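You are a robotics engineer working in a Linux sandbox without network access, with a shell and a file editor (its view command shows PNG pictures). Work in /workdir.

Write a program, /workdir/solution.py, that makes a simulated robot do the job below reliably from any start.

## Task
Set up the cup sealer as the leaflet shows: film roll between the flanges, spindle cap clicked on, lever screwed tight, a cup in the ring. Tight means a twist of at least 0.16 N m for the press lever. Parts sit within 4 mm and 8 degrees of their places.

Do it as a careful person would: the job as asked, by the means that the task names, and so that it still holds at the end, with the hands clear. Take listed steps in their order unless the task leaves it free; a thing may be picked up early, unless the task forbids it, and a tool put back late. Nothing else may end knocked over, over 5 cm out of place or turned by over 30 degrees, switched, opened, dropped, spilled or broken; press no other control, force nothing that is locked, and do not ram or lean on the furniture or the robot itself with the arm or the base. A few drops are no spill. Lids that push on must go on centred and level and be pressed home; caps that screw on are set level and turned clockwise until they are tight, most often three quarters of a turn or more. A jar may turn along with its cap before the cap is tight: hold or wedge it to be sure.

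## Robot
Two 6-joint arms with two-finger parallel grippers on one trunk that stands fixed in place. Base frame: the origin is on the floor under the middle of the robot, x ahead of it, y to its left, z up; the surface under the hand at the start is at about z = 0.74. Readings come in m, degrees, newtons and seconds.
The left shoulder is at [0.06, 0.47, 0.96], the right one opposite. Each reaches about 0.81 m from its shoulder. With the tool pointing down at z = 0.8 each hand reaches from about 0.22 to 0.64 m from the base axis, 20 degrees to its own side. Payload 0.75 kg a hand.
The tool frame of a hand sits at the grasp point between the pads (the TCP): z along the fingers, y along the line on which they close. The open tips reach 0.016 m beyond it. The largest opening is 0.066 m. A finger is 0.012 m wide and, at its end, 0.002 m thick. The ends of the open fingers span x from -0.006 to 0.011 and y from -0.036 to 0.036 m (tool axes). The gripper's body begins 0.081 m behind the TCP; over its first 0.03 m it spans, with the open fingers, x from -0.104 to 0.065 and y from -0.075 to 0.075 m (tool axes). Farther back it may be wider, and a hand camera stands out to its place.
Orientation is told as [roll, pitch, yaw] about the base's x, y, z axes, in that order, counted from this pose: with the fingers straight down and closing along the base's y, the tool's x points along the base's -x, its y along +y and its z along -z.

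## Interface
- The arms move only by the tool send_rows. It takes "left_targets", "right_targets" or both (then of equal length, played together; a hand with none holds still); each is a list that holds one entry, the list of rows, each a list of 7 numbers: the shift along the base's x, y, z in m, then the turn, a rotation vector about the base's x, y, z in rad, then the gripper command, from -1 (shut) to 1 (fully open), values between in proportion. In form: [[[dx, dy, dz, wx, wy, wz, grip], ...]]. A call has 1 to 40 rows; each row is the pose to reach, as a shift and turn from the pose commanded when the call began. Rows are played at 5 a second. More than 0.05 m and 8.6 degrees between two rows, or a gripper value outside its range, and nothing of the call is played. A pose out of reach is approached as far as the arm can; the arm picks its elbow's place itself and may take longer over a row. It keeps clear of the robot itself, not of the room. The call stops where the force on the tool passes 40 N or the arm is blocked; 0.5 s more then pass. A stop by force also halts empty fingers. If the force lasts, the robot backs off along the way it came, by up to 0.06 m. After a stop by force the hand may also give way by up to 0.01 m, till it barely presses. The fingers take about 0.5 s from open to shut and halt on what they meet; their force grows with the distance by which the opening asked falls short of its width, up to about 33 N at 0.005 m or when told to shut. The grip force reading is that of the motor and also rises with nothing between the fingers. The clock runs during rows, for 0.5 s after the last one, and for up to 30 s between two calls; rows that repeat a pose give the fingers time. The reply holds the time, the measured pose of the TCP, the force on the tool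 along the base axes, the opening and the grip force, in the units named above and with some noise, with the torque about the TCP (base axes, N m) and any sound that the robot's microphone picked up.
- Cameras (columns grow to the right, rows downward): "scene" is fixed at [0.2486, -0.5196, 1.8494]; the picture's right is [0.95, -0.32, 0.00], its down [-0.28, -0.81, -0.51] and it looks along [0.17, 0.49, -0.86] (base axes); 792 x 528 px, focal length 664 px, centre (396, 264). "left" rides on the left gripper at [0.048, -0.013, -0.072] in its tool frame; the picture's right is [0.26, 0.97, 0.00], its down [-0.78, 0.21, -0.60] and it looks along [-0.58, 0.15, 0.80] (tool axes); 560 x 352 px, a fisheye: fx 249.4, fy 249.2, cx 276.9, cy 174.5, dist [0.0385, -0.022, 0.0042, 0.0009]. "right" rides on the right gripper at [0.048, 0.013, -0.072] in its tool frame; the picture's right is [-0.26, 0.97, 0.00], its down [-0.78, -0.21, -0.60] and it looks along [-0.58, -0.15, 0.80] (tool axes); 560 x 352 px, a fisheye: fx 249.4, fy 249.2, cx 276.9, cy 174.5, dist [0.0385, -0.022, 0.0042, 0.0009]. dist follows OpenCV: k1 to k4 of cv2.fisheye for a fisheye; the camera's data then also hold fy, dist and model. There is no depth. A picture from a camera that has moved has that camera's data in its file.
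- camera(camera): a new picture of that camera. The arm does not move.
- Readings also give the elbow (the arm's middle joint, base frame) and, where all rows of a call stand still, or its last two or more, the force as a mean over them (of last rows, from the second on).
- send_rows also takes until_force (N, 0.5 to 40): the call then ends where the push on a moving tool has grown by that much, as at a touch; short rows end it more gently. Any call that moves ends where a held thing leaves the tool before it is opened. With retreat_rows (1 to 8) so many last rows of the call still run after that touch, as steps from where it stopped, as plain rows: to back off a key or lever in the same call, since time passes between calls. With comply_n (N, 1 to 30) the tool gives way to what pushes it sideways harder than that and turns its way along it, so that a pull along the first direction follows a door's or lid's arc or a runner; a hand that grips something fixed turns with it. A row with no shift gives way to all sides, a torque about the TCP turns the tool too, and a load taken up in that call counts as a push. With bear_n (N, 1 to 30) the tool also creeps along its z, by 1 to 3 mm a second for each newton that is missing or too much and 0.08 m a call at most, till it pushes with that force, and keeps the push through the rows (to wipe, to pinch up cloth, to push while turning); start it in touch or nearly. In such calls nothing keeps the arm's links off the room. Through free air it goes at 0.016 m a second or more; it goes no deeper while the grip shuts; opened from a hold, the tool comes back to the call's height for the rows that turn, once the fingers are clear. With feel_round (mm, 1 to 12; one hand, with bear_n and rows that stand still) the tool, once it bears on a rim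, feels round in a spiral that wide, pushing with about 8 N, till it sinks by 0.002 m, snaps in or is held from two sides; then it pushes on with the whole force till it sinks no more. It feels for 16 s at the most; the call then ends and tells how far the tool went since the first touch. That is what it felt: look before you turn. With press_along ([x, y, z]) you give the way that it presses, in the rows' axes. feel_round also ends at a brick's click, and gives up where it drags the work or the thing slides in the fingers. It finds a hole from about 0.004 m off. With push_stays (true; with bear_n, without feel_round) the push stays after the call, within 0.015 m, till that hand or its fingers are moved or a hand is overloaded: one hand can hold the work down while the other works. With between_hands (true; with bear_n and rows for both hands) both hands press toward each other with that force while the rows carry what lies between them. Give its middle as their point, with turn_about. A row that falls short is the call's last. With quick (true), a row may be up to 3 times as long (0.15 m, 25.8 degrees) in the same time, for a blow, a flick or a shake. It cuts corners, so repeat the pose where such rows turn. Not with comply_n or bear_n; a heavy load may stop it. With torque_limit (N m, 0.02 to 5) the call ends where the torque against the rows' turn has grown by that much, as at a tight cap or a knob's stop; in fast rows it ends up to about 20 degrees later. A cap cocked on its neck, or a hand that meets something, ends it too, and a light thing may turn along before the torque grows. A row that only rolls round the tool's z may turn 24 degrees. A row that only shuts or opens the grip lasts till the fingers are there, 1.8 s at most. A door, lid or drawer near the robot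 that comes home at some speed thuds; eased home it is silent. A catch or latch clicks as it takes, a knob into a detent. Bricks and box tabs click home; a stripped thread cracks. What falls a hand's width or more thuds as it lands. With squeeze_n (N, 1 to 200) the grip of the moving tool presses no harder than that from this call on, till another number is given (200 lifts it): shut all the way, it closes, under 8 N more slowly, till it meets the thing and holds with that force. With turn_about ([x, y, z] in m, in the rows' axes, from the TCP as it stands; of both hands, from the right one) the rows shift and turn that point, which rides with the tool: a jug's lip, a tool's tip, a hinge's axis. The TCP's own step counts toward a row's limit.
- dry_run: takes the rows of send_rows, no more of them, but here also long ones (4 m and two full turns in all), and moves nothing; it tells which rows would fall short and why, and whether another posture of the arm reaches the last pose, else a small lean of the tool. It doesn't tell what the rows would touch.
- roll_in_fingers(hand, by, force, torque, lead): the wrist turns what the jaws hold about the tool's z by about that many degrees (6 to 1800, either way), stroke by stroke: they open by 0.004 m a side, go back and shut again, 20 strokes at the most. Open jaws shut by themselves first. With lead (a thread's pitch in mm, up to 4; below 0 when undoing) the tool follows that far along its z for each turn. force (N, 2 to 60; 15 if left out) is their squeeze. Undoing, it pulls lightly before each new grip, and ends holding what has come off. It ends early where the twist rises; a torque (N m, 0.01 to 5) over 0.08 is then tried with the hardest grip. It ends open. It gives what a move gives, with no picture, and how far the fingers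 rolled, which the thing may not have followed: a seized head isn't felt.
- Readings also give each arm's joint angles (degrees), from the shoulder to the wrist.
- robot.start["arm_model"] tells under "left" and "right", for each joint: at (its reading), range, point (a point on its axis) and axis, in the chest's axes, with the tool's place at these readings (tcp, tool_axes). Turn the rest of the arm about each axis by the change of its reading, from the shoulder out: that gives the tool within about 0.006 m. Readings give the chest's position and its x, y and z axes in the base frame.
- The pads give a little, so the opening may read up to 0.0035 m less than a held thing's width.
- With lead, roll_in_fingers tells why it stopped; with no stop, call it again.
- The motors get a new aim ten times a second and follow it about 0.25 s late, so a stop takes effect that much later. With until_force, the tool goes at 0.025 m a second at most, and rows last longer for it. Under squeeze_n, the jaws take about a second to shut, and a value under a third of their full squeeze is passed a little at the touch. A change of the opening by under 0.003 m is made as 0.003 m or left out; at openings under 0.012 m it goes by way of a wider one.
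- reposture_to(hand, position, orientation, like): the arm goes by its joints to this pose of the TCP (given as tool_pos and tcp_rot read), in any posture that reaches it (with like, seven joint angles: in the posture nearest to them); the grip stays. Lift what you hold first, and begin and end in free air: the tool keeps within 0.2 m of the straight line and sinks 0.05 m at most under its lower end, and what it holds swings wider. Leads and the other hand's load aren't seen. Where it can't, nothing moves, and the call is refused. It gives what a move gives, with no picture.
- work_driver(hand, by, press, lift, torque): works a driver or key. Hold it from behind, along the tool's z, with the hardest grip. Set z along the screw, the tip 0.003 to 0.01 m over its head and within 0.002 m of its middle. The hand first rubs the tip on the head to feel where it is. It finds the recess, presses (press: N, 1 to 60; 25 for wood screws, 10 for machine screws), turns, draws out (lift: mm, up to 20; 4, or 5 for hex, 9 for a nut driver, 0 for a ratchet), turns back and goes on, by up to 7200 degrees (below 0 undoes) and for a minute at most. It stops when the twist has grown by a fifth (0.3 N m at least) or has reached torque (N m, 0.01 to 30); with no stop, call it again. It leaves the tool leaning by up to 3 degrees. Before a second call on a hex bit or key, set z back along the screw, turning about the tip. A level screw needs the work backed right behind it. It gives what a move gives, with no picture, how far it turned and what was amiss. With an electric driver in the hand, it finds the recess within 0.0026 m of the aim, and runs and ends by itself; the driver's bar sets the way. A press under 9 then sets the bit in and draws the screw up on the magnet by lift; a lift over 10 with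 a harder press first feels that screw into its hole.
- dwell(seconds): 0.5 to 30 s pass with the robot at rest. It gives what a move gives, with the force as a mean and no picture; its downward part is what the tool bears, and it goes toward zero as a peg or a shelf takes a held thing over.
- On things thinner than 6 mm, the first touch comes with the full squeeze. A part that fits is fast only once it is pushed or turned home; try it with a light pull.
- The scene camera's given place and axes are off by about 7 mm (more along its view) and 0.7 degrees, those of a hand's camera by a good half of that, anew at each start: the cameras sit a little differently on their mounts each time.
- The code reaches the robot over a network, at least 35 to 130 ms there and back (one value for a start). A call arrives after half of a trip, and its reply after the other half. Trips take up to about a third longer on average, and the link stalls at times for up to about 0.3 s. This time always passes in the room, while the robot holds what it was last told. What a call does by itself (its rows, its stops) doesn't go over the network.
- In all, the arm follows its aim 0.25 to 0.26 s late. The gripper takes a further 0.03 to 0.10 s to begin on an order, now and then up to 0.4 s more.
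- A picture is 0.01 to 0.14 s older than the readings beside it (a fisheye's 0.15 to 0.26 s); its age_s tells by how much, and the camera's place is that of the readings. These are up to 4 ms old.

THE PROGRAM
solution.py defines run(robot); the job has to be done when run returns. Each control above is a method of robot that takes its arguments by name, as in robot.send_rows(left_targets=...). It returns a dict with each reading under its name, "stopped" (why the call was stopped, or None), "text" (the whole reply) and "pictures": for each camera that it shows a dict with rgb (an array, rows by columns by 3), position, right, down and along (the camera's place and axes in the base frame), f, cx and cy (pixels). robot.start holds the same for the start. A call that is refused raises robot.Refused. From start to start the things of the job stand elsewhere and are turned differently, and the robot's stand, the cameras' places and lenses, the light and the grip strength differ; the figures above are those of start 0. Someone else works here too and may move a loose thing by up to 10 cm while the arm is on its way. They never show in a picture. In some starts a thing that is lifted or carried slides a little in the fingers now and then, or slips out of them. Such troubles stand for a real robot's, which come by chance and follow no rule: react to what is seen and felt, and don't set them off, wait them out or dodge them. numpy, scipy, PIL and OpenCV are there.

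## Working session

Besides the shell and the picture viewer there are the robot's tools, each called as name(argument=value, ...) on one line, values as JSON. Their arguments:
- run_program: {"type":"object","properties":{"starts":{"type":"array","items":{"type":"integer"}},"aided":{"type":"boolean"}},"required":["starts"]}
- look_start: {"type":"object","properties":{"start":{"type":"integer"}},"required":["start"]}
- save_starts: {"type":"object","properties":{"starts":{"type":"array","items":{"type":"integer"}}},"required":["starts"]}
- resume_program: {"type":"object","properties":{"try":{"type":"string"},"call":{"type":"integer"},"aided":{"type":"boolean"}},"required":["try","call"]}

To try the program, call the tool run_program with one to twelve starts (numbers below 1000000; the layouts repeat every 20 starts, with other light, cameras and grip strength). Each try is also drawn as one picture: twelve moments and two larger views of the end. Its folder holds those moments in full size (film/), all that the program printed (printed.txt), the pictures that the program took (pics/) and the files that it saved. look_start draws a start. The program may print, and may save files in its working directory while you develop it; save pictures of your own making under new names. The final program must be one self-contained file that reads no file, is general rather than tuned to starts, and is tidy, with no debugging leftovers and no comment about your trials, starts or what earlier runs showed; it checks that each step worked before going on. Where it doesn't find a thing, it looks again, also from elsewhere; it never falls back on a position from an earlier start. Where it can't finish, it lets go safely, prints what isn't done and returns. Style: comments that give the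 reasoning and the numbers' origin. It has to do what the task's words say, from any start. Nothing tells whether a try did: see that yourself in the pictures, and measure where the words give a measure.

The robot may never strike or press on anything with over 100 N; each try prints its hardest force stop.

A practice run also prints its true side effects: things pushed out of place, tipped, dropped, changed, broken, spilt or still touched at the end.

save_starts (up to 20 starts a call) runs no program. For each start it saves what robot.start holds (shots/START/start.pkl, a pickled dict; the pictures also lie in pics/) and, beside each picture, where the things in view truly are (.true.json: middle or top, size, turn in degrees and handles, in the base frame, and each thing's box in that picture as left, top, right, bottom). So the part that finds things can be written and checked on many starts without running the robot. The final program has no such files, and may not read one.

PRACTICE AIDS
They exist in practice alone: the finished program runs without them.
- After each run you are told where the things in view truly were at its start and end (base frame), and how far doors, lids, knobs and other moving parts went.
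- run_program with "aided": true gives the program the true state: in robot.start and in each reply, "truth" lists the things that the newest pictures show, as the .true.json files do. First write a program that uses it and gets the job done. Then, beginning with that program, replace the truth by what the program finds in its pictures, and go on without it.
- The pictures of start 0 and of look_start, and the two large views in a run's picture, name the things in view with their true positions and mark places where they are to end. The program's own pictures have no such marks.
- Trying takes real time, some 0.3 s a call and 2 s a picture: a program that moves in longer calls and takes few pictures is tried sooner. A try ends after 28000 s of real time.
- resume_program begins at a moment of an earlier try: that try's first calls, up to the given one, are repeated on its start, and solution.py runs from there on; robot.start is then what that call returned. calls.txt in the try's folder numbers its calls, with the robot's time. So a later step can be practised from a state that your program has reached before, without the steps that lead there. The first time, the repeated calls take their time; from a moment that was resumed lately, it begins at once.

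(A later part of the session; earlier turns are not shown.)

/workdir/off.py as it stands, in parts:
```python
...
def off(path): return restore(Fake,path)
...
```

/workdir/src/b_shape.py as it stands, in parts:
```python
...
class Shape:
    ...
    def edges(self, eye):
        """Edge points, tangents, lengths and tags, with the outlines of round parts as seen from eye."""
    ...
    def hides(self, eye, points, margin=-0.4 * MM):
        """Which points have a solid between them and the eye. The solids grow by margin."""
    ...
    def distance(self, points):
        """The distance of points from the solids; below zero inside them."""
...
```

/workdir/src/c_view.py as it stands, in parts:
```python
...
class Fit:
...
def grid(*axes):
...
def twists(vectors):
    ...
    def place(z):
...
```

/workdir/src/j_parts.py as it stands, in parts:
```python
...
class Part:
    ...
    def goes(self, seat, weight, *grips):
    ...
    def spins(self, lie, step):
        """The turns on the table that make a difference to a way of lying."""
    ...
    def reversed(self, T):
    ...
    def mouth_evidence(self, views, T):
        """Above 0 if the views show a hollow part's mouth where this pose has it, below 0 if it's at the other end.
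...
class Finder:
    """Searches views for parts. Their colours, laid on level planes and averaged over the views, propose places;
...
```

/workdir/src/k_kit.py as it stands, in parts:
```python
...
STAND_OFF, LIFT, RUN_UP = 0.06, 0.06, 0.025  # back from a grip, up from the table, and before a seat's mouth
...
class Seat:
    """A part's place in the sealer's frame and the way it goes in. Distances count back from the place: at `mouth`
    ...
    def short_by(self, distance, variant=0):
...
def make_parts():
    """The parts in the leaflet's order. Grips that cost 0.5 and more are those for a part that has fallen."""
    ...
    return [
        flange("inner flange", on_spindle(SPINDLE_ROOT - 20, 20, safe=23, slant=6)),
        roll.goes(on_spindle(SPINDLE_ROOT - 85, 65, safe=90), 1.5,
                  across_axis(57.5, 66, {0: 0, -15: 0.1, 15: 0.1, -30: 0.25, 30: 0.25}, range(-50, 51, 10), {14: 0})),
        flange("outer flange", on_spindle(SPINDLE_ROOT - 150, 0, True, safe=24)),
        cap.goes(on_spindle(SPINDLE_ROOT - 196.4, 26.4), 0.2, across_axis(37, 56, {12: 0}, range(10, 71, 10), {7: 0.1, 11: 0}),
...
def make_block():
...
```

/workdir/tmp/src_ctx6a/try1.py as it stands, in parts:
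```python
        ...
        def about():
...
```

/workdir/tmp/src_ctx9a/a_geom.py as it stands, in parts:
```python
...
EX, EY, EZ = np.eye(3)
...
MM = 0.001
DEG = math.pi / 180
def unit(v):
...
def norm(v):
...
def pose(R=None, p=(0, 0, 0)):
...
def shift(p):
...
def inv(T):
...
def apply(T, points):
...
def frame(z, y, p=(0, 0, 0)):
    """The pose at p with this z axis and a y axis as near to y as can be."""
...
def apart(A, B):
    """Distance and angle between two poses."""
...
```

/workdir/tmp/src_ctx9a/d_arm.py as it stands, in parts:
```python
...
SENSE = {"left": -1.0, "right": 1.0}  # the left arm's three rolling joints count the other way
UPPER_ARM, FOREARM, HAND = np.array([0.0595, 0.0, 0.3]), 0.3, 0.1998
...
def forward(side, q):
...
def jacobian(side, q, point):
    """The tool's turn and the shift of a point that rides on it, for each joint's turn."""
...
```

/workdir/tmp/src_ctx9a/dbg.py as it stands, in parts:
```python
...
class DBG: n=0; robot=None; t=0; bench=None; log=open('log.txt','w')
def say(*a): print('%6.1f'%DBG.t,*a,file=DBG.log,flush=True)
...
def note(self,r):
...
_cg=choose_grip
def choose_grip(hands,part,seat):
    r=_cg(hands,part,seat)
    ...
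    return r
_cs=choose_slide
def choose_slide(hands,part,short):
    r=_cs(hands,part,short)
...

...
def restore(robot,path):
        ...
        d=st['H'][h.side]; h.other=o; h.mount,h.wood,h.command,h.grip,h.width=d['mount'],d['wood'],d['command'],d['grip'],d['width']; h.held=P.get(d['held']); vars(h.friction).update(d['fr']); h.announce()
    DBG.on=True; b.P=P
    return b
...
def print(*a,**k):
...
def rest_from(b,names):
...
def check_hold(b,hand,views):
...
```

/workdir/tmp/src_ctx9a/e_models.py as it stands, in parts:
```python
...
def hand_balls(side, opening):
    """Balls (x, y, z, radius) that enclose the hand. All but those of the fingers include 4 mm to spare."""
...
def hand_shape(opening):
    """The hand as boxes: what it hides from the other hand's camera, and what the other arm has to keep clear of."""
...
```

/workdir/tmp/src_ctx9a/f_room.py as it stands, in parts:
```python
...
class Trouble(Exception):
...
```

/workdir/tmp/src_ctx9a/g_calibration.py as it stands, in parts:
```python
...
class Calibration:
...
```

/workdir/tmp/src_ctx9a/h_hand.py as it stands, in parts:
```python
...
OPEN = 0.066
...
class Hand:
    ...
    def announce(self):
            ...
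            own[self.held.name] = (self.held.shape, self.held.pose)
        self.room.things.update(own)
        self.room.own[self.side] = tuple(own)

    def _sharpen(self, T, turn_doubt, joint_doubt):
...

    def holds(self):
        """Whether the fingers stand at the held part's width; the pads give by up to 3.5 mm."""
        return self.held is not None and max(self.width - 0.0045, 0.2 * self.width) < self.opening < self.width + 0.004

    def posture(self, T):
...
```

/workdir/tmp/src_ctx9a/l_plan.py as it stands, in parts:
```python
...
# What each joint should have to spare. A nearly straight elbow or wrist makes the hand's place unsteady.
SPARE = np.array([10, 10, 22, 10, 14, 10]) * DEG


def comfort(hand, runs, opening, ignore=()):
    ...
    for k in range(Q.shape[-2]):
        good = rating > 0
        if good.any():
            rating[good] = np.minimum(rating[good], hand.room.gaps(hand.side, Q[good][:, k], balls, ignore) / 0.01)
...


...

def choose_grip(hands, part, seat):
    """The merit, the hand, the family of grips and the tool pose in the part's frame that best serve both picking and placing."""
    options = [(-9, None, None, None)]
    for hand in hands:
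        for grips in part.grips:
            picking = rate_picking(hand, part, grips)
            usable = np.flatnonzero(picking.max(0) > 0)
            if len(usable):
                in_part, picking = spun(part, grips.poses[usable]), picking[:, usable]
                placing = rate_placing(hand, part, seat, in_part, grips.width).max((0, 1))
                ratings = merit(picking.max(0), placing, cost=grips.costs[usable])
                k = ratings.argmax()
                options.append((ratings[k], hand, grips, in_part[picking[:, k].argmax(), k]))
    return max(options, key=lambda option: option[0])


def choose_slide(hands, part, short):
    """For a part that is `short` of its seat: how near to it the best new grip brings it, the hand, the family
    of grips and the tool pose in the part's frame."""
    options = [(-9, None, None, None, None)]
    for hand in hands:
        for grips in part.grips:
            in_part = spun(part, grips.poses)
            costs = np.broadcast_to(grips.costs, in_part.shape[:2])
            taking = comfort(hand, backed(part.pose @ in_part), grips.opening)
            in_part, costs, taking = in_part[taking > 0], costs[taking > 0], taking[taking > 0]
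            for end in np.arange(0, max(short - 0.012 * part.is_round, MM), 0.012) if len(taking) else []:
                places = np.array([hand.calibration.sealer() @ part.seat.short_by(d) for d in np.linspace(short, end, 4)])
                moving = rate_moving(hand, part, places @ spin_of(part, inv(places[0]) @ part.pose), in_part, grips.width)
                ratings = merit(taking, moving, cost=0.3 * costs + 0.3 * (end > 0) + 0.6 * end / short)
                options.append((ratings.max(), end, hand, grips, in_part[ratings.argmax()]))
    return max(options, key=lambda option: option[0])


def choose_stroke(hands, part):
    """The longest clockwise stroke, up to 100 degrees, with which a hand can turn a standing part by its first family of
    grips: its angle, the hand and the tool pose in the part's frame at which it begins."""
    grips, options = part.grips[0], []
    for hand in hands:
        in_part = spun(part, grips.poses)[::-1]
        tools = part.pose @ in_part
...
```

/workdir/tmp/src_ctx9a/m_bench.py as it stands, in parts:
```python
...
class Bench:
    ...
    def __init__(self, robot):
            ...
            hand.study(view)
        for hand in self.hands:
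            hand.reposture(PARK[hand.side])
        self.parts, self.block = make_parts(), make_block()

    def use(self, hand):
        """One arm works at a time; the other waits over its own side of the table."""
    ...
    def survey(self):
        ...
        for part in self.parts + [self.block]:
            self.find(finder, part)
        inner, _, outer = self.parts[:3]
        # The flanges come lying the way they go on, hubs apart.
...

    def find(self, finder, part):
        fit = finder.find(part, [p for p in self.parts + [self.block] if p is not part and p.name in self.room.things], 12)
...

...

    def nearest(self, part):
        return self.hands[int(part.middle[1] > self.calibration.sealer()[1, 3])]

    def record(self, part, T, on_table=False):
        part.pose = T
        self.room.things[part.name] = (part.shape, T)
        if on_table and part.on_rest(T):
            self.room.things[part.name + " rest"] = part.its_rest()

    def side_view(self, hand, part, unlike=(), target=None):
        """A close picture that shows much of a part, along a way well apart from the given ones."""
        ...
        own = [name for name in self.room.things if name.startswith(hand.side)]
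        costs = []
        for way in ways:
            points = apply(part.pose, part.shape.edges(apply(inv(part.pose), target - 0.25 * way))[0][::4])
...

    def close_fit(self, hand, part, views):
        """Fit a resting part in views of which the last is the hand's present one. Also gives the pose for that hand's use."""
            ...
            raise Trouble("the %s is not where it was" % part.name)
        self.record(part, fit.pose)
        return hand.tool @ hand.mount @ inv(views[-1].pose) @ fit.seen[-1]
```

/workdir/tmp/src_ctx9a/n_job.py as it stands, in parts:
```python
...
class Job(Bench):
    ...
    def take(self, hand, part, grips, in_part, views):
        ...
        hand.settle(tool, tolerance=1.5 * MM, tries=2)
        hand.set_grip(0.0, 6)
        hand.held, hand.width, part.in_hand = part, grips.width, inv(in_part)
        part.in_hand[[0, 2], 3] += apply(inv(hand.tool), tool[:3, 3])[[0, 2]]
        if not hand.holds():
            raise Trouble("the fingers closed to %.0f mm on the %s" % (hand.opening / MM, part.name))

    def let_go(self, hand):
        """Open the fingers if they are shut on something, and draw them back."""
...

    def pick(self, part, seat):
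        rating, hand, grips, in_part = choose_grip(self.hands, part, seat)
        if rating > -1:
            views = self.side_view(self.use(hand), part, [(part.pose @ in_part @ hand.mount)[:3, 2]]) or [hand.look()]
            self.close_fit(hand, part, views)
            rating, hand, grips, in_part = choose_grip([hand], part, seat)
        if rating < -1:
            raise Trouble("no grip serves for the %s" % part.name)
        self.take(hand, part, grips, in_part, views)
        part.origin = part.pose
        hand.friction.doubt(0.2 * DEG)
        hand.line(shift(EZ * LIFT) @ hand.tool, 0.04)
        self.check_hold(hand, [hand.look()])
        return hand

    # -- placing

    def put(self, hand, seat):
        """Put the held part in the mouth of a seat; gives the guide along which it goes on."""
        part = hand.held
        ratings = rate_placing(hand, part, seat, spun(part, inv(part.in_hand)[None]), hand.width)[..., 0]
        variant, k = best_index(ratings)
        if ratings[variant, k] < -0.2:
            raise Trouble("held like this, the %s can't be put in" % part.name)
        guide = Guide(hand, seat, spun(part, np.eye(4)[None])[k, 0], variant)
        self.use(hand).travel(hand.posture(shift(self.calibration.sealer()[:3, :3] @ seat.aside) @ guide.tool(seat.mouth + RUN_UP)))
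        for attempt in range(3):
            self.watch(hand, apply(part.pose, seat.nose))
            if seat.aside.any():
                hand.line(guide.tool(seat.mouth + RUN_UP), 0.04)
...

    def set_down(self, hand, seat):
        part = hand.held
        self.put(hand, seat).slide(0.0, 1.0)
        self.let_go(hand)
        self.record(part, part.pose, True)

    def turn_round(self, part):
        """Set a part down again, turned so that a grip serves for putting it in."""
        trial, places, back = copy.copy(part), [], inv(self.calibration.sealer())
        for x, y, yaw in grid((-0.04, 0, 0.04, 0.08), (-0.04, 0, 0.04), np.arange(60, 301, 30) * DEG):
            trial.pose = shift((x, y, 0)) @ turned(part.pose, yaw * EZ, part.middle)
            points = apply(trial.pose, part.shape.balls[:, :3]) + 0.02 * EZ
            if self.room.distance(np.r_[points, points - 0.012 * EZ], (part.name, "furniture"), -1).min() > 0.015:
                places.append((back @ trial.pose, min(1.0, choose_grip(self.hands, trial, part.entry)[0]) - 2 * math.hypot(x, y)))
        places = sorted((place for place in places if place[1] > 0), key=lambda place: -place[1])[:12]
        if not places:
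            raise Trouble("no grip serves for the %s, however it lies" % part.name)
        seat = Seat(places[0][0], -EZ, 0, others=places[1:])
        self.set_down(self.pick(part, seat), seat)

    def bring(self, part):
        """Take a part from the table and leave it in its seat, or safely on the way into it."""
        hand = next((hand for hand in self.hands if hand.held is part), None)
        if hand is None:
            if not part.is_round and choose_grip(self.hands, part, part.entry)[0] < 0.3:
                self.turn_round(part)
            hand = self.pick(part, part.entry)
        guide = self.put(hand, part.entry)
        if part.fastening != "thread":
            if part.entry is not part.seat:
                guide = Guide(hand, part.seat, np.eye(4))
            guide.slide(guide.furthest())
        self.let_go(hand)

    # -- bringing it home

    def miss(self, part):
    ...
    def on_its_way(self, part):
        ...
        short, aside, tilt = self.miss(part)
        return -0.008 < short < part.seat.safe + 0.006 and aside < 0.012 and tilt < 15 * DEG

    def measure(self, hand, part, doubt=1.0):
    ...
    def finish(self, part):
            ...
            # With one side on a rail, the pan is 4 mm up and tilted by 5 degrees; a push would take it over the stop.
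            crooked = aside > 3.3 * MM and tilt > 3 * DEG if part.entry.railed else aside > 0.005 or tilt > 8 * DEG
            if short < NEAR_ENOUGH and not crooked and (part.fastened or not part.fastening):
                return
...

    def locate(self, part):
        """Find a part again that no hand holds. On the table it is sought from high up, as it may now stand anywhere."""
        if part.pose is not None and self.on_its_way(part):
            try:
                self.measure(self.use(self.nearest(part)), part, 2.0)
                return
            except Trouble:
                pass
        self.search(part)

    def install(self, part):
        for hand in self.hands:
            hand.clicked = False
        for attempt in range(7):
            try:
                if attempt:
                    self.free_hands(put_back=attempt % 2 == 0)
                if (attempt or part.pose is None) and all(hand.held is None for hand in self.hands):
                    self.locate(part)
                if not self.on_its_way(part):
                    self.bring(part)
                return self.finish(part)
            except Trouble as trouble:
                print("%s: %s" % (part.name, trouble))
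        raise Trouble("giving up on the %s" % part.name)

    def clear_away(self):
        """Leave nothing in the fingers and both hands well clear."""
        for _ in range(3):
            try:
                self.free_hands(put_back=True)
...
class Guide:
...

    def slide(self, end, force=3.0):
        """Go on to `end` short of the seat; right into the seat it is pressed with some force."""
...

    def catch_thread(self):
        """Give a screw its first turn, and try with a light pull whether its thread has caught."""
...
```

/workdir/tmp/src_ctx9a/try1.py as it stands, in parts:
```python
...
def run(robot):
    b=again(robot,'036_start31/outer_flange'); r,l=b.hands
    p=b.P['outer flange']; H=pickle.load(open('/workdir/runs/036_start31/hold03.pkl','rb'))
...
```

```bash
cd /workdir && cat > tmp/ed.py <<'E'
P='/workdir/src/'
def sub(path, old, new, count=1):
    s=open(P+path).read(); assert s.count(old)>=1, (path, old); open(P+path,'w').write(s.replace(old,new,count))
def span(path, first, upto, new):
    s=open(P+path).read(); a=s.index(first); b=s.index(upto,a+1) if upto else len(s); open(P+path,'w').write(s[:a]+new+s[b:])
E
python3 - <<'E'
exec(open('/workdir/tmp/ed.py').read())
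span('l_plan.py','def choose_grip(','def choose_slide(','''def choose_grip(hands, part, seat):
    """The merit, the hand, the family of grips and the tool pose in the part's frame that best serve both picking and
    placing. The merit is under ASTRAY if the grip serves for picking only, and under HOPELESS if there is none."""
    options = [(-9, None, None, None)]
    for hand in hands:
        for grips in part.grips:
            picking = rate_picking(hand, part, grips)
            usable = np.flatnonzero(picking.max(0) > 0)
            if len(usable):
                in_part, picking, costs = spun(part, grips.poses[usable]), picking[:, usable], grips.costs[usable]
                placing = rate_placing(hand, part, seat, in_part, grips.width).max((0, 1))
                ratings = np.maximum(merit(picking.max(0), placing, cost=costs), merit(picking.max(0), cost=costs) - 3)
                k = ratings.argmax()
                options.append((ratings[k], hand, grips, in_part[picking[:, k].argmax(), k]))
    return max(options, key=lambda option: option[0])


def choose_handover(giver, seat):
    """How the other hand best takes a held part over: the merit, the giving tool's pose, the family of grips and the taking
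    tool's pose in the part's frame. If none of its grips serves for the seat, the part will have to be handed back."""
    part, taker, room, options = giver.held, giver.other, giver.room, [(-9, None, None, None)]
    # The hands meet in front of the sealer, where both reach in many ways.
    tools = twists(np.c_[Rotation.random(5000, random_state=3).as_rotvec(), room.lots.uniform((0.25, -0.2, 0.9), (0.5, 0.25, 1.2), (5000, 3))])
    tools = tools[tools[:, 1, 2] * SENSE[giver.side] > 0]
    tools = tools[room.distance((tools @ part.in_hand)[:, :3] @ (*part.centre, 1), room.own["left"] + room.own["right"]) > 0.07]
    tools = tools[comfort(giver, backed(tools), OPEN, (part.name,)) > 0.9][:250]
    giving = hand_shape(giver.opening + 0.012)
    for grips in part.grips:
        in_part, balls = spun(part, grips.poses), hand_balls(taker.side, grips.opening)
        serves = rate_placing(taker, part, seat, in_part, grips.width).max((0, 1)).clip(0, 1)

        def gaps(shape, poses):
            centres = balls[:, :3] @ poses[..., :3, :3].swapaxes(-1, -2) + poses[..., None, :3, 3]
            return (shape.distance(centres.reshape(-1, 3)).reshape(centres.shape[:-1]) - balls[:, 3]).min(-1)

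        # The hands keep apart while the one comes and while the other goes.
        held = part.in_hand @ in_part
        apart_by = np.minimum(gaps(giving, backed(held)).min(-1), gaps(giving, shift((0, 0, 0.5 * STAND_OFF)) @ held))
        worth = merit(np.minimum(apart_by / 0.02, 2), np.minimum(1 + gaps(part.shape, in_part[0]) / 0.004, 1), cost=grips.costs - 1.5 * serves)
        best = np.argsort((room.lots.uniform(0, 0.1, worth.shape) - worth).ravel())[:60]
        takers = tools[:, None] @ held.reshape(-1, 4, 4)[best]
        # With each wrist on its own side, the forearms can't cross.
        wrists = (takers[..., 1, 3] - HAND * takers[..., 1, 2]) - (tools[:, 1, 3] - HAND * tools[:, 1, 2])[:, None]
        ratings = worth.ravel()[best] + merit(comfort(taker, backed(takers), grips.opening, (part.name,)),
                                              np.minimum(wrists * SENSE[giver.side] / 0.1 - 2, 1)) - 1
        i, k = best_index(ratings)
        options.append((ratings[i, k], tools[i], grips, in_part.reshape(-1, 4, 4)[best[k]]))
    return max(options, key=lambda option: option[0])


''')
sub('l_plan.py','''SPARE = np.array([10, 10, 22, 10, 14, 10]) * DEG
''','''SPARE = np.array([10, 10, 22, 10, 14, 10]) * DEG
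ASTRAY, HOPELESS = -1.2, -5
''')

# bench
sub('m_bench.py','''        self.parts, self.block = make_parts(), make_block()
''','''        self.parts, self.block = make_parts(), make_block()
        self.whim = 0.0  # how much chance has a say in the choice of views, so that a second try differs from the first
''')
sub('m_bench.py','''            self.find(finder, part)
''','''            self.find(finder, part, False)
''')
span('m_bench.py','    def find(self, finder, part):','    def nearest(','''    def find(self, finder, part, fallen=True):
        fit = finder.find(part, [p for p in self.parts + [self.block] if p is not part and p.name in self.room.things], fallen)
        if fit is None:
            return False
        # From afar, the two ends of the roll and of the cap look alike. They come with the roll's mark and the cap's
        # closed end to the right, and a part that has been shifted is taken to point much as it did.
        before = EY if part.pose is None else part.pose[:3, 2]
        self.record(part, part.reversed(fit.pose) if part.ends_alike and fit.pose[:3, 2] @ before < 0 else fit.pose, True)
        for view in finder.views:
            view.blockers[part.name] = (part.shape, part.pose)
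        return True

    def find_near(self, part):
        middle, hand = part.middle[:2], self.use(self.nearest(part))
        places = middle + grid((-0.07, 0.07), (-0.07, 0.07))[[0, 1, 3, 2]] + self.room.lots.normal(0, 0.05 * self.whim, (4, 2))
        views = sum((self.overlook(hand, place) for place in places), [])
        return bool(views) and self.find(Finder(views, middle - 0.25, middle + 0.25), part)

    def find_anywhere(self, part):
        return self.find(Finder(self.sweep(self.hands[0], 0.03) + self.sweep(self.hands[1], 0.03)), part)

    def find_in_seat(self, part):
        """Look all along the part's way into its seat."""
        trial, views = copy.copy(part), []
        places = [self.calibration.sealer() @ part.seat.short_by(d) for d in np.arange(0, part.seat.mouth, 0.008)]
        trial.pose = min(places, key=lambda T: 0 if part.pose is None else apart(T, part.pose)[0])
        for _ in range(2):
            views += self.side_view(self.use(self.nearest(trial)), trial, [unit(trial.middle - view.pose[:3, 3]) for view in views])
        fits = [part.fit(views, T, 4 * MM, 3 * DEG, 4 * MM, 4 * DEG) for T in places if views]
        fits = [fit for fit in fits if fit.believable and fit.agreement > 0.55]  # the sealer's own edges bear out a fair share
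        if fits:
            self.record(part, max(fits, key=lambda fit: fit.support).pose)
        return bool(fits)

''')
span('m_bench.py','''        costs = []
        for way in ways:''','    def close_fit(','''        costs, shown = self.room.lots.uniform(0, self.whim, len(ways)), np.zeros(len(ways))
        for k, way in enumerate(ways):
            eye = target - 0.25 * way
            local = apply(inv(part.pose), eye)
            points, tangents, lengths, _ = (column[::3] for column in part.shape.edges(local))
            lengths = lengths * np.linalg.norm(np.cross(tangents, unit(local - part.centre)), axis=1)
            shown[k] = lengths[part.shape.clear | ~part.shape.hides(local, points)].sum()
            hidden = self.room.hidden(eye, apply(part.pose, points), (*own, part.name)).mean()
            alike = max([0] + [1 - math.sqrt(max(0, 1 - (way @ other) ** 2)) / 0.75 for other in unlike])
            costs[k] += 1.5 * hidden + 1.2 * alike
        costs += 3 * np.maximum(0.5 - shown / shown.max(), 0)  # end-on, a rod shows next to nothing
        return self.peek(hand, viewpoints(hand, target, ways, (0.18, 0.23, 0.29, 0.36), costs))

''')
sub('m_bench.py','''        self.record(part, fit.pose)
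        return hand.tool @''','''        if part.hollow and part.mouth_evidence(views, fit.pose) < -0.25:
            self.record(part, part.reversed(fit.pose))
            raise Trouble("the %s lies the other way round" % part.name)
        self.record(part, fit.pose)
        return hand.tool @''')
sub('m_bench.py','''        part.pose = T
        self.room.things[part.name] = (part.shape, T)
''','''        part.pose = T
        self.room.things[part.name] = (part.shape, T)
        for hand in self.hands:
            if hand.held is part:
                part.in_hand = inv(hand.tool) @ T
''')

# job
span('n_job.py','    def pick(self, part, seat):','    # -- placing','''    def pick(self, part, seat):
        rating, hand, grips, in_part = choose_grip(self.hands, part, seat)
        if rating > HOPELESS:
            views = self.side_view(self.use(hand), part, [(part.pose @ in_part @ hand.mount)[:3, 2]]) or [hand.look()]
            self.close_fit(hand, part, views)
            rating, hand, grips, in_part = choose_grip([hand], part, seat)
        if rating < HOPELESS:
            raise Trouble("neither hand can get hold of the %s" % part.name)
        self.take(hand, part, grips, in_part, views)
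        part.origin = part.pose
        hand.friction.doubt(0.2 * DEG)
        hand.line(shift(EZ * LIFT) @ hand.tool, 0.04)
        self.check_hold(hand, [hand.look()])
        return hand

    def hand_over(self, giver, seat):
        part, taker = giver.held, giver.other
        rating, tool, grips, in_part = choose_handover(giver, seat)
        if rating < HOPELESS:
            raise Trouble("held like this, the %s can't be handed over" % part.name)
        self.use(giver).travel(giver.posture(tool))
        views = self.side_view(taker, part, [(part.pose @ in_part @ taker.mount)[:3, 2]])
        self.check_hold(giver, [giver.look()] + views)
        self.take(taker, part, grips, in_part, views)
        self.let_go(giver)
        self.check_hold(taker, [taker.look()])
        return taker

''')
sub('n_job.py','''        hand.set_grip(0.0, 6)
        hand.held, hand.width, part.in_hand = part, grips.width, inv(in_part)
        part.in_hand[[0, 2], 3] += apply(inv(hand.tool), tool[:3, 3])[[0, 2]]
        if not hand.holds():
            raise Trouble("the fingers closed to %.0f mm on the %s" % (hand.opening / MM, part.name))
''','''        hand.set_grip(0.0, 6)
        hand.width = grips.width
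        if not hand.at_width():
            raise Trouble("the fingers closed to %.0f mm on the %s" % (hand.opening / MM, part.name))
        hand.held, hand.other.held, part.in_hand = part, None, inv(in_part)
        part.in_hand[[0, 2], 3] += apply(inv(hand.tool), tool[:3, 3])[[0, 2]]
''')
sub('h_hand.py','''    def holds(self):
        """Whether the fingers stand at the held part's width; the pads give by up to 3.5 mm."""
        return self.held is not None and max(self.width - 0.0045, 0.2 * self.width) < self.opening < self.width + 0.004
''','''    def at_width(self):
        """Whether the fingers stand at the width that they should meet; the pads give by up to 3.5 mm."""
        return max(self.width - 0.0045, 0.2 * self.width) < self.opening < self.width + 0.004

    def holds(self):
        return self.held is not None and self.at_width()
''')
sub('h_hand.py','''        self.room.things.update(own)
        self.room.own[self.side] = tuple(own)
''','''        self.room.things.update(own)
        self.room.own[self.side] = tuple(own)
''')
sub('n_job.py','''        part = hand.held
        ratings = rate_placing(hand, part, seat, spun(part, inv(part.in_hand)[None]), hand.width)[..., 0]
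        variant, k = best_index(ratings)
        if ratings[variant, k] < -0.2:
            raise Trouble("held like this, the %s can't be put in" % part.name)
''','''        part = hand.held
        for passes in range(4):
            ratings = rate_placing(hand, part, seat, spun(part, inv(part.in_hand)[None]), hand.width)[..., 0]
            variant, k = best_index(ratings)
            if ratings[variant, k] > -0.2:
                break
            if passes == 3:
                raise Trouble("held like this, the %s can't be put in" % part.name)
            hand = self.hand_over(hand, seat)
''')
span('n_job.py','    def set_down(','    # -- bringing it home','''    def set_down(self, hand, seat):
        guide = self.put(hand, seat)
        guide.slide(0.0, 1.0)
        self.let_go(guide.hand)
        self.record(guide.part, guide.part.pose, True)

    def turn_round(self, part):
        """Set a part down again, turned so that a grip serves for putting it in, if one grip can bring that about."""
        trial, places, back = copy.copy(part), [], inv(self.calibration.sealer())
        for lie in part.falls + part.lies * (part.rest is None):
            found = []
            for x, y, yaw in grid((-0.04, 0, 0.04, 0.08), (-0.04, 0, 0.04), part.spins(lie, 30)):
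                trial.pose = on_table(*(part.middle[:2] + (x, y)), yaw) @ lie
                points = apply(trial.pose, part.shape.balls[:, :3]) + 0.02 * EZ
                if self.room.distance(np.r_[points, points - 0.012 * EZ], (part.name, "furniture"), -1).min() > 0.015:
                    found.append((back @ trial.pose, min(1.0, choose_grip(self.hands, trial, part.entry)[0]) - 2 * math.hypot(x, y)))
            places += sorted((place for place in found if place[1] > 0), key=lambda place: -place[1])[:12]
        seat = Seat(places[0][0], -EZ, 0, others=places[1:]) if places else None
        if seat and choose_grip(self.hands, part, seat)[0] > ASTRAY:
            self.set_down(self.pick(part, seat), seat)

    def bring(self, part):
        """Take a part from the table and leave it in its seat, or safely on the way into it."""
        hand = self.holder(part)
        if hand is None:
            if choose_grip(self.hands, part, part.entry)[0] < (ASTRAY if part.is_round else 0.3):
                self.turn_round(part)
            hand = self.pick(part, part.entry)
        guide = self.put(hand, part.entry)
        if part.fastening != "thread":
            if part.entry is not part.seat:
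                guide = Guide(guide.hand, part.seat, np.eye(4))
            guide.slide(guide.furthest())
        self.let_go(guide.hand)

''')
sub('m_bench.py','''        for hand in self.hands:
            if hand.held is part:
                part.in_hand = inv(hand.tool) @ T
''','''        if self.holder(part):
            part.in_hand = inv(self.holder(part).tool) @ T
''')
sub('m_bench.py','''    def record(self''','''    def holder(self, part):
        return next((hand for hand in self.hands if hand.held is part), None)

    def record(self''')
sub('n_job.py','''        return -0.008 < short < part.seat.safe + 0.006 and aside < 0.012 and tilt < 15 * DEG
''','''        limit = max(part.seat.safe + 0.006, 0 if self.holder(part) else part.seat.mouth - 0.006)
        return -0.012 < short < limit and aside < 0.012 and tilt < 15 * DEG
''')
sub('n_job.py','''            crooked = aside > 3.3 * MM and tilt > 3 * DEG if part.entry.railed else aside > 0.005 or tilt > 8 * DEG
''','''            askew = aside > 3.3 * MM and tilt > 3 * DEG or short < -3.5 * MM
            crooked = askew if part.entry.railed else aside > 0.005 or tilt > 8 * DEG
''')
span('n_job.py','    def locate(','    def clear_away(','''    def locate(self, part):
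        """Find a part again that no hand holds, beginning where it was last."""
        ways = [self.find_anywhere, self.find_in_seat]
        if part.pose is not None:
            short, aside, _ = self.miss(part)
            in_seat = aside < 0.02 and short < part.seat.mouth + RUN_UP + 0.01
            ways = [self.find_in_seat, self.find_near, self.find_anywhere] if in_seat else [self.find_near] + ways
            if not self.on_its_way(part):
                self.room.things.pop(part.name, None)
        if not any(way(part) for way in ways):
            raise Trouble("the %s can't be found" % part.name)

    def install(self, part):
        for hand in self.hands:
            hand.clicked = False
        for attempt in range(8):
            self.whim = min(0.3 * attempt, 0.6)
            try:
                if attempt:
                    self.free_hands(put_back=attempt % 3 == 0)
                if (attempt or part.pose is None) and not self.holder(part):
                    self.locate(part)
                if not self.on_its_way(part):
                    self.bring(part)
                return self.finish(part)
            except Trouble as trouble:
                print("%s: %s" % (part.name, trouble))
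        raise Trouble("giving up on the %s" % part.name)

''')
span('n_job.py','    def slide(self, end, force=3.0):','    def catch_thread(','''    def unwedged(self, short):
        """The tool pose, shifted within the seat's play. The arm is some 25 times as stiff along its reach as across it,
        so a part that sticks is pressed to one side ever harder and wedges. On the other side, sticking frees it."""
        T = self.tool(short)
        J = jacobian(self.hand.side, self.hand.posture(T), apply(T, self.nose))[3:]
        force = np.linalg.solve(J / STIFFNESS @ J.T, self.way)
        aside = force / (force @ self.way) - self.way
        return shift(-self.seat.play * aside / max(1.0, norm(aside))) @ T

    def slide(self, end, force=3.0):
        """Go on to `end` short of the seat; right into the seat it is pressed with some force."""
        hand, clicks = self.hand, self.seat is self.part.seat and self.part.fastening == "click"
        for attempt in range(3):
            try:
                if attempt:
                    hand.wiggle(self.unwedged(max(end, self.short - 0.005)), self.nose, self.way, 2 * MM, attempt * force)
                hand.line(self.unwedged(end), 0.04 / (1 + attempt), self.unwedged(self.short), self.way * (force if end == 0 else 0.5))
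            except Stopped:
                if not hand.holds():
                    raise
            if self.short < end + (6 if clicks else 3) * MM:
                break
        if clicks and self.short < 6 * MM:
            press_home(hand, self.part, self.tool(0), self.way, (9, 13, 17))  # the pads slip at about 20 N

''')
E
grep -n "rating < -1\|merit < -1\|search(" src/[l-n]_*.py; ./build.sh src/dbg.py
```

```text
src/l_plan.py:148:    if rating < -1:
src/n_job.py:193:        if poke.merit < -1:
src/n_job.py:215:        if rating < -1:
```

```bash
cd /workdir && python3 - <<'E'
exec(open('/workdir/tmp/ed.py').read())
sub('n_job.py','''            if not self.on_its_way(part):
                self.room.things.pop(part.name, None)
''','''            if not in_seat:
                self.room.things.pop(part.name, None)
''')
sub('n_job.py','''            part = hand.held
            if part is None:
                if self.room.gaps(hand.side, hand.q, hand.balls())[0] < 0.015:
                    self.let_go(hand)
            elif not hand.holds() or self.on_its_way(part) or part.origin is None or apart(part.origin, part.pose)[0] < 0.01:
''','''            part = hand.held
            if not hand.holds():
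                hand.held = None
                if self.room.gaps(hand.side, hand.q, hand.balls())[0] < 0.015:
                    self.let_go(hand)
            elif self.on_its_way(part) or part.origin is None or apart(part.origin, part.pose)[0] < 0.01:
''')
sub('dbg.py','''_cs=choose_slide
''','''_cho=choose_handover
def choose_handover(giver,seat):
    r=_cho(giver,seat)
    if r[2]: say('handover',giver.held.name,'%.2f'%r[0],'from',giver.side,'at',r[1][:3,3]*1000,r[1][:3,2],'family',giver.held.grips.index(r[2]),'p',r[3][:3,3]*1000,'z',r[3][:3,2])
    return r
_cs=choose_slide
''')
E
cat dev.py; cat > tmp/t_ho.py <<'E'
import sys,time
exec(open('/workdir/off.py').read())
DBG.log=sys.stdout
for run in ('036_start29','036_start36'):
  for name,snapn in (('inner flange','inner_flange'),('outer flange','outer_flange')):
    for lie in (0,1):
      for xy in ((0.45,-0.25),(0.6,-0.1)):
        b=off(run+'/'+snapn); p=b.P[name]; DBG.on=False
        if xy[0]>.5: xy=apply(b.calibration.sealer(),(0.13,-0.17,0))[:2]
        b.record(p,on_table(*xy,0)@p.falls[lie]); t=time.time()
        r,h,g,ip=choose_grip(b.hands,p,p.entry); print(run,name,lie,np.round(xy,2)*100,'%.2f'%r,h and h.side,g and p.grips.index(g),'%.1fs'%(time.time()-t))
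        for k in range(3):
            if not HOPELESS<r<ASTRAY and k==0: break
            h.held,h.width,h.opening,p.in_hand=p,g.width,g.width,inv(ip); h.other.held=None; h.other.announce(); h.announce()
            if rate_placing(h,p,p.entry,spun(p,ip[None]),g.width).max()>-.2: print('   ok with',h.side); break
            t=time.time(); r,T,g,ip=choose_handover(h,p.entry); print('   %.1fs'%(time.time()-t))
            if r<HOPELESS: break
            h=h.other
E
python3 tmp/t_ho.py
```

```text
# dev helpers: loads src modules into this namespace
import pickle,json,sys,os,time,glob
for f in ['head']+sorted(os.path.basename(p)[:-3] for p in glob.glob('/workdir/src/[a-z]_*.py')):
    exec(compile(open(f'/workdir/src/{f}.py').read(),f'/workdir/src/{f}.py','exec'))
from PIL import Image, ImageDraw
from mont import mont
np.set_printoptions(precision=4,suppress=True,linewidth=170)
def overlay(view,items,scale=2,crop=None,flip=True,ignore=()):
    im=cv2.resize(view.rgb,None,fx=scale,fy=scale,interpolation=cv2.INTER_CUBIC).copy()
    cols=[(0,255,0),(255,0,255),(0,255,255),(255,255,0),(255,60,60),(80,120,255)]
    allp=[]
    for i,(shape,M) in enumerate(items):
        o=Outline(view,shape,M,ignore); allp.append(o.pixels)
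        for p in o.pixels:
            q=(p+.5)*scale-.5
            cv2.circle(im,(int(q[0]*16),int(q[1]*16)),12,cols[i%6],-1,cv2.LINE_AA,4)
    I=Image.fromarray(im)
    if crop=='auto':
        p=np.concatenate(allp)
        if len(p): c=(p.min(0)+p.max(0))/2; w=max((p.max(0)-p.min(0)).max()/2+12,30); crop=(c[0]-w,c[1]-w,c[0]+w,c[1]+w)
        else: crop=None
    if crop is not None: I=I.crop([int(c*scale) for c in crop])
    return I.rotate(180) if flip and view.dist is not None else I
036_start29 inner flange 0 [ 45. -25.] -2.03 right 1 0.6s
 110.7 handover inner flange 1.25 from right at [ 284.5   -9.1 1060.5] [0.  1.  0.2] family 0 p [ 0. 37.  2.] z [-0. -1.  0.]
   7.9s
 110.7 handover inner flange 2.50 from left at [ 286.7  129.6 1139.9] [-0.1 -0.9 -0.3] family 0 p [ -7.9 -36.    2. ] z [0.4 0.9 0. ]
   9.5s
   ok with right
036_start29 inner flange 0 [61. -8.] -2.53 right 1 0.1s
 110.7 handover inner flange 1.26 from right at [326.9 -43.7 957.1] [ 0.8  0.6 -0.1] family 0 p [24.8 27.2  2. ] z [-0.8 -0.6  0. ]
   8.1s
 110.7 handover inner flange 2.50 from left at [ 286.7  129.6 1139.9] [-0.1 -0.9 -0.3] family 0 p [-27.2 -24.8   2. ] z [0.6 0.8 0. ]
   9.4s
   ok with right
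036_start29 inner flange 1 [ 45. -25.] -2.45 right 2 0.7s
   ok with right
036_start29 inner flange 1 [61. -8.] -3.02 right 2 0.2s
   ok with right
036_start29 outer flange 0 [ 45. -25.] 1.05 right 1 0.7s
036_start29 outer flange 0 [61. -8.] 0.52 right 1 0.3s
036_start29 outer flange 1 [ 45. -25.] -2.45 right 2 0.5s
 457.9 handover outer flange 1.23 from right at [ 250.  -104.3  986.9] [-0.3  0.9 -0.2] family 1 p [ 2.6 -7.1 16.7] z [-0.3  0.9 -0.3]
   6.5s
 457.9 handover outer flange 1.78 from left at [265.6  -4.5 984.4] [ 0.6 -0.6 -0.5] family 0 p [-12.6  43.5   2. ] z [-0.2 -1.   0. ]
   8.3s
   ok with right
036_start29 outer flange 1 [61. -8.] -3.02 right 2 0.1s
 457.9 handover outer flange 1.25 from right at [ 342.6  -52.9 1115.1] [ 0.3  0.7 -0.6] family 0 p [33.7 -6.7  2. ] z [-0.8 -0.6  0. ]
   7.0s
 457.9 handover outer flange 2.73 from left at [ 256.  -110.6 1076.6] [ 0.5 -0.8  0.2] family 1 p [-7.4  1.3 16.7] z [ 0.9 -0.2 -0.3]
   8.5s
   ok with right
036_start36 inner flange 0 [ 45. -25.] -2.00 right 1 0.6s
 110.3 handover inner flange 1.25 from right at [ 265.6   88.6 1155.8] [0.1 1.  0.2] family 0 p [ 0. 37.  2.] z [-0. -1.  0.]
   8.1s
 110.3 handover inner flange 2.50 from left at [ 286.7  129.6 1139.9] [-0.1 -0.9 -0.3] family 0 p [ -7.9 -36.    2. ] z [0.4 0.9 0. ]
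   9.5s
   ok with right
036_start36 inner flange 0 [62. -7.] -2.54 right 1 0.1s
 110.3 handover inner flange 1.26 from right at [ 299.3   14.7 1015.8] [ 0.8  0.5 -0.1] family 0 p [31.1 19.7  2. ] z [-0.7 -0.7  0. ]
   8.2s
 110.3 handover inner flange 2.50 from left at [ 286.7  129.6 1139.9] [-0.1 -0.9 -0.3] family 0 p [-32.  -18.5   2. ] z [0.9 0.5 0. ]
   9.5s
   ok with right
036_start36 inner flange 1 [ 45. -25.] -2.45 right 2 0.7s
   ok with right
036_start36 inner flange 1 [62. -7.] -3.16 right 2 0.2s
   ok with right
036_start36 outer flange 0 [ 45. -25.] 1.06 right 1 0.7s
036_start36 outer flange 0 [62. -8.] 0.57 right 1 0.3s
036_start36 outer flange 1 [ 45. -25.] -2.45 right 2 0.6s
 405.1 handover outer flange 1.23 from right at [ 250.  -104.3  986.9] [-0.3  0.9 -0.2] family 1 p [-5.8 -4.8 16.7] z [ 0.7  0.6 -0.3]
   6.6s
 405.1 handover outer flange 1.42 from left at [ 330.5   67.7 1083.3] [-0.  -0.7 -0.7] family 0 p [31.2 31.7  2. ] z [-0.1 -1.   0. ]
   8.1s
   ok with right
036_start36 outer flange 1 [62. -8.] -3.14 right 2 0.1s
 405.1 handover outer flange 1.21 from right at [ 304.1  -13.4 1039. ] [0.8 0.5 0.4] family 0 p [ 18.4 -31.    2. ] z [0.6 0.8 0. ]
   7.7s
 405.1 handover outer flange 2.69 from left at [ 287.1   40.1 1122.3] [-0.2 -0.8 -0.5] family 1 p [-1.4  3.8 20.9] z [ 0.2 -0.5 -0.9]
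   8.4s
   ok with right
```

```bash
cd /workdir && python3 - <<'E'
exec(open('/workdir/tmp/ed.py').read())
sub('l_plan.py','        good = rating > 0\n','        good = rating > TIGHTEST\n')
sub('l_plan.py','ASTRAY, HOPELESS = -1.2, -5\n','TIGHTEST = -0.2  # the least comfort with which a part that is already in the fingers is put in\nASTRAY, HOPELESS = -1.2, -5\n')
sub('n_job.py','if ratings[variant, k] > -0.2:','if ratings[variant, k] > TIGHTEST:')
E
grep -n " 18[5-9]\.[0-9] s" runs/030_start0/calls.txt; ls runs/030_start0/*.pkl; cat > src/try1.py <<'E'
def again(robot,path):
    b=restore(robot,path); b.whim=0
    for h in b.hands: h.note(robot.start); h.held=None; h.grip=round(h.opening,3); h.command=forward(h.side,h.aim(h.read)); h.adrift=True; h.announce()
    return b
def run(robot):
    b=again(robot,'030_start0/inner_flange'); p=b.P['inner flange']
    p.origin=p.pose; b.record(p,b.calibration.sealer()@p.seat.short_by(p.seat.mouth+.006))
    b.free_hands(False); b.locate(p); say('found',p.pose[:3,3]*1000,p.pose[:3,2])
    rest_from(b,['inner flange'])
E
sed -i "s/    DBG.on=True; b.P=P/    DBG.on=True; b.P=P; b.whim=0/" src/dbg.py; ./build.sh src/dbg.py src/try1.py
```

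```text
59:59 185.0 s send_rows
60:60 187.6 s send_rows
61:61 188.1 s send_rows
runs/030_start0/inner_flange.pkl
```

resume_program(try="030_start0", call=61)

```text
start 0: the program ran to its end; ended at 585 s after 126 calls; force stops 3, the hardest at 40 N; side effects: none; picture: runs/038_start0/film.png
truly, at the start (base frame, m): orange flange middle [0.523, -0.117, 0.788], turned 100.0 degrees; orange flange middle [0.538, -0.198, 0.788], turned 100.0 degrees; film roll middle [0.317, -0.122, 0.776], turned 180.0 degrees; steel roller middle [0.639, 0.268, 0.766], turned 47.0 degrees; blue winder middle [0.543, 0.315, 0.766], turned 86.0 degrees; drip pan middle [0.302, 0.485, 0.756], turned 94.0 degrees; cup ring middle [0.308, 0.321, 0.75], turned -87.0 degrees; plastic cup middle [0.44, 0.289, 0.792], turned -103.0 degrees; spindle cap middle [0.388, -0.287, 0.768], turned -72.0 degrees; press lever middle [0.436, 0.479, 0.844], turned -91.0 degrees; roll rest middle [0.317, -0.122, 0.746], turned -91.0 degrees
truly, at the end (base frame, m): orange flange middle [0.565, 0.169, 1.054], turned 0.0 degrees; orange flange middle [0.538, -0.2, 0.788], turned 100.0 degrees; film roll middle [0.317, -0.122, 0.776], turned 180.0 degrees; steel roller middle [0.639, 0.268, 0.766], turned 47.0 degrees; blue winder middle [0.543, 0.315, 0.766], turned 86.0 degrees; drip pan middle [0.302, 0.485, 0.756], turned 94.0 degrees; cup ring middle [0.308, 0.321, 0.75], turned -87.0 degrees; plastic cup middle [0.44, 0.289, 0.792], turned -103.0 degrees; spindle cap middle [0.388, -0.287, 0.768], turned -72.0 degrees; press lever middle [0.436, 0.479, 0.844], turned -91.0 degrees; lever block middle [0.436, 0.478, 0.765], turned -91.0 degrees
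```

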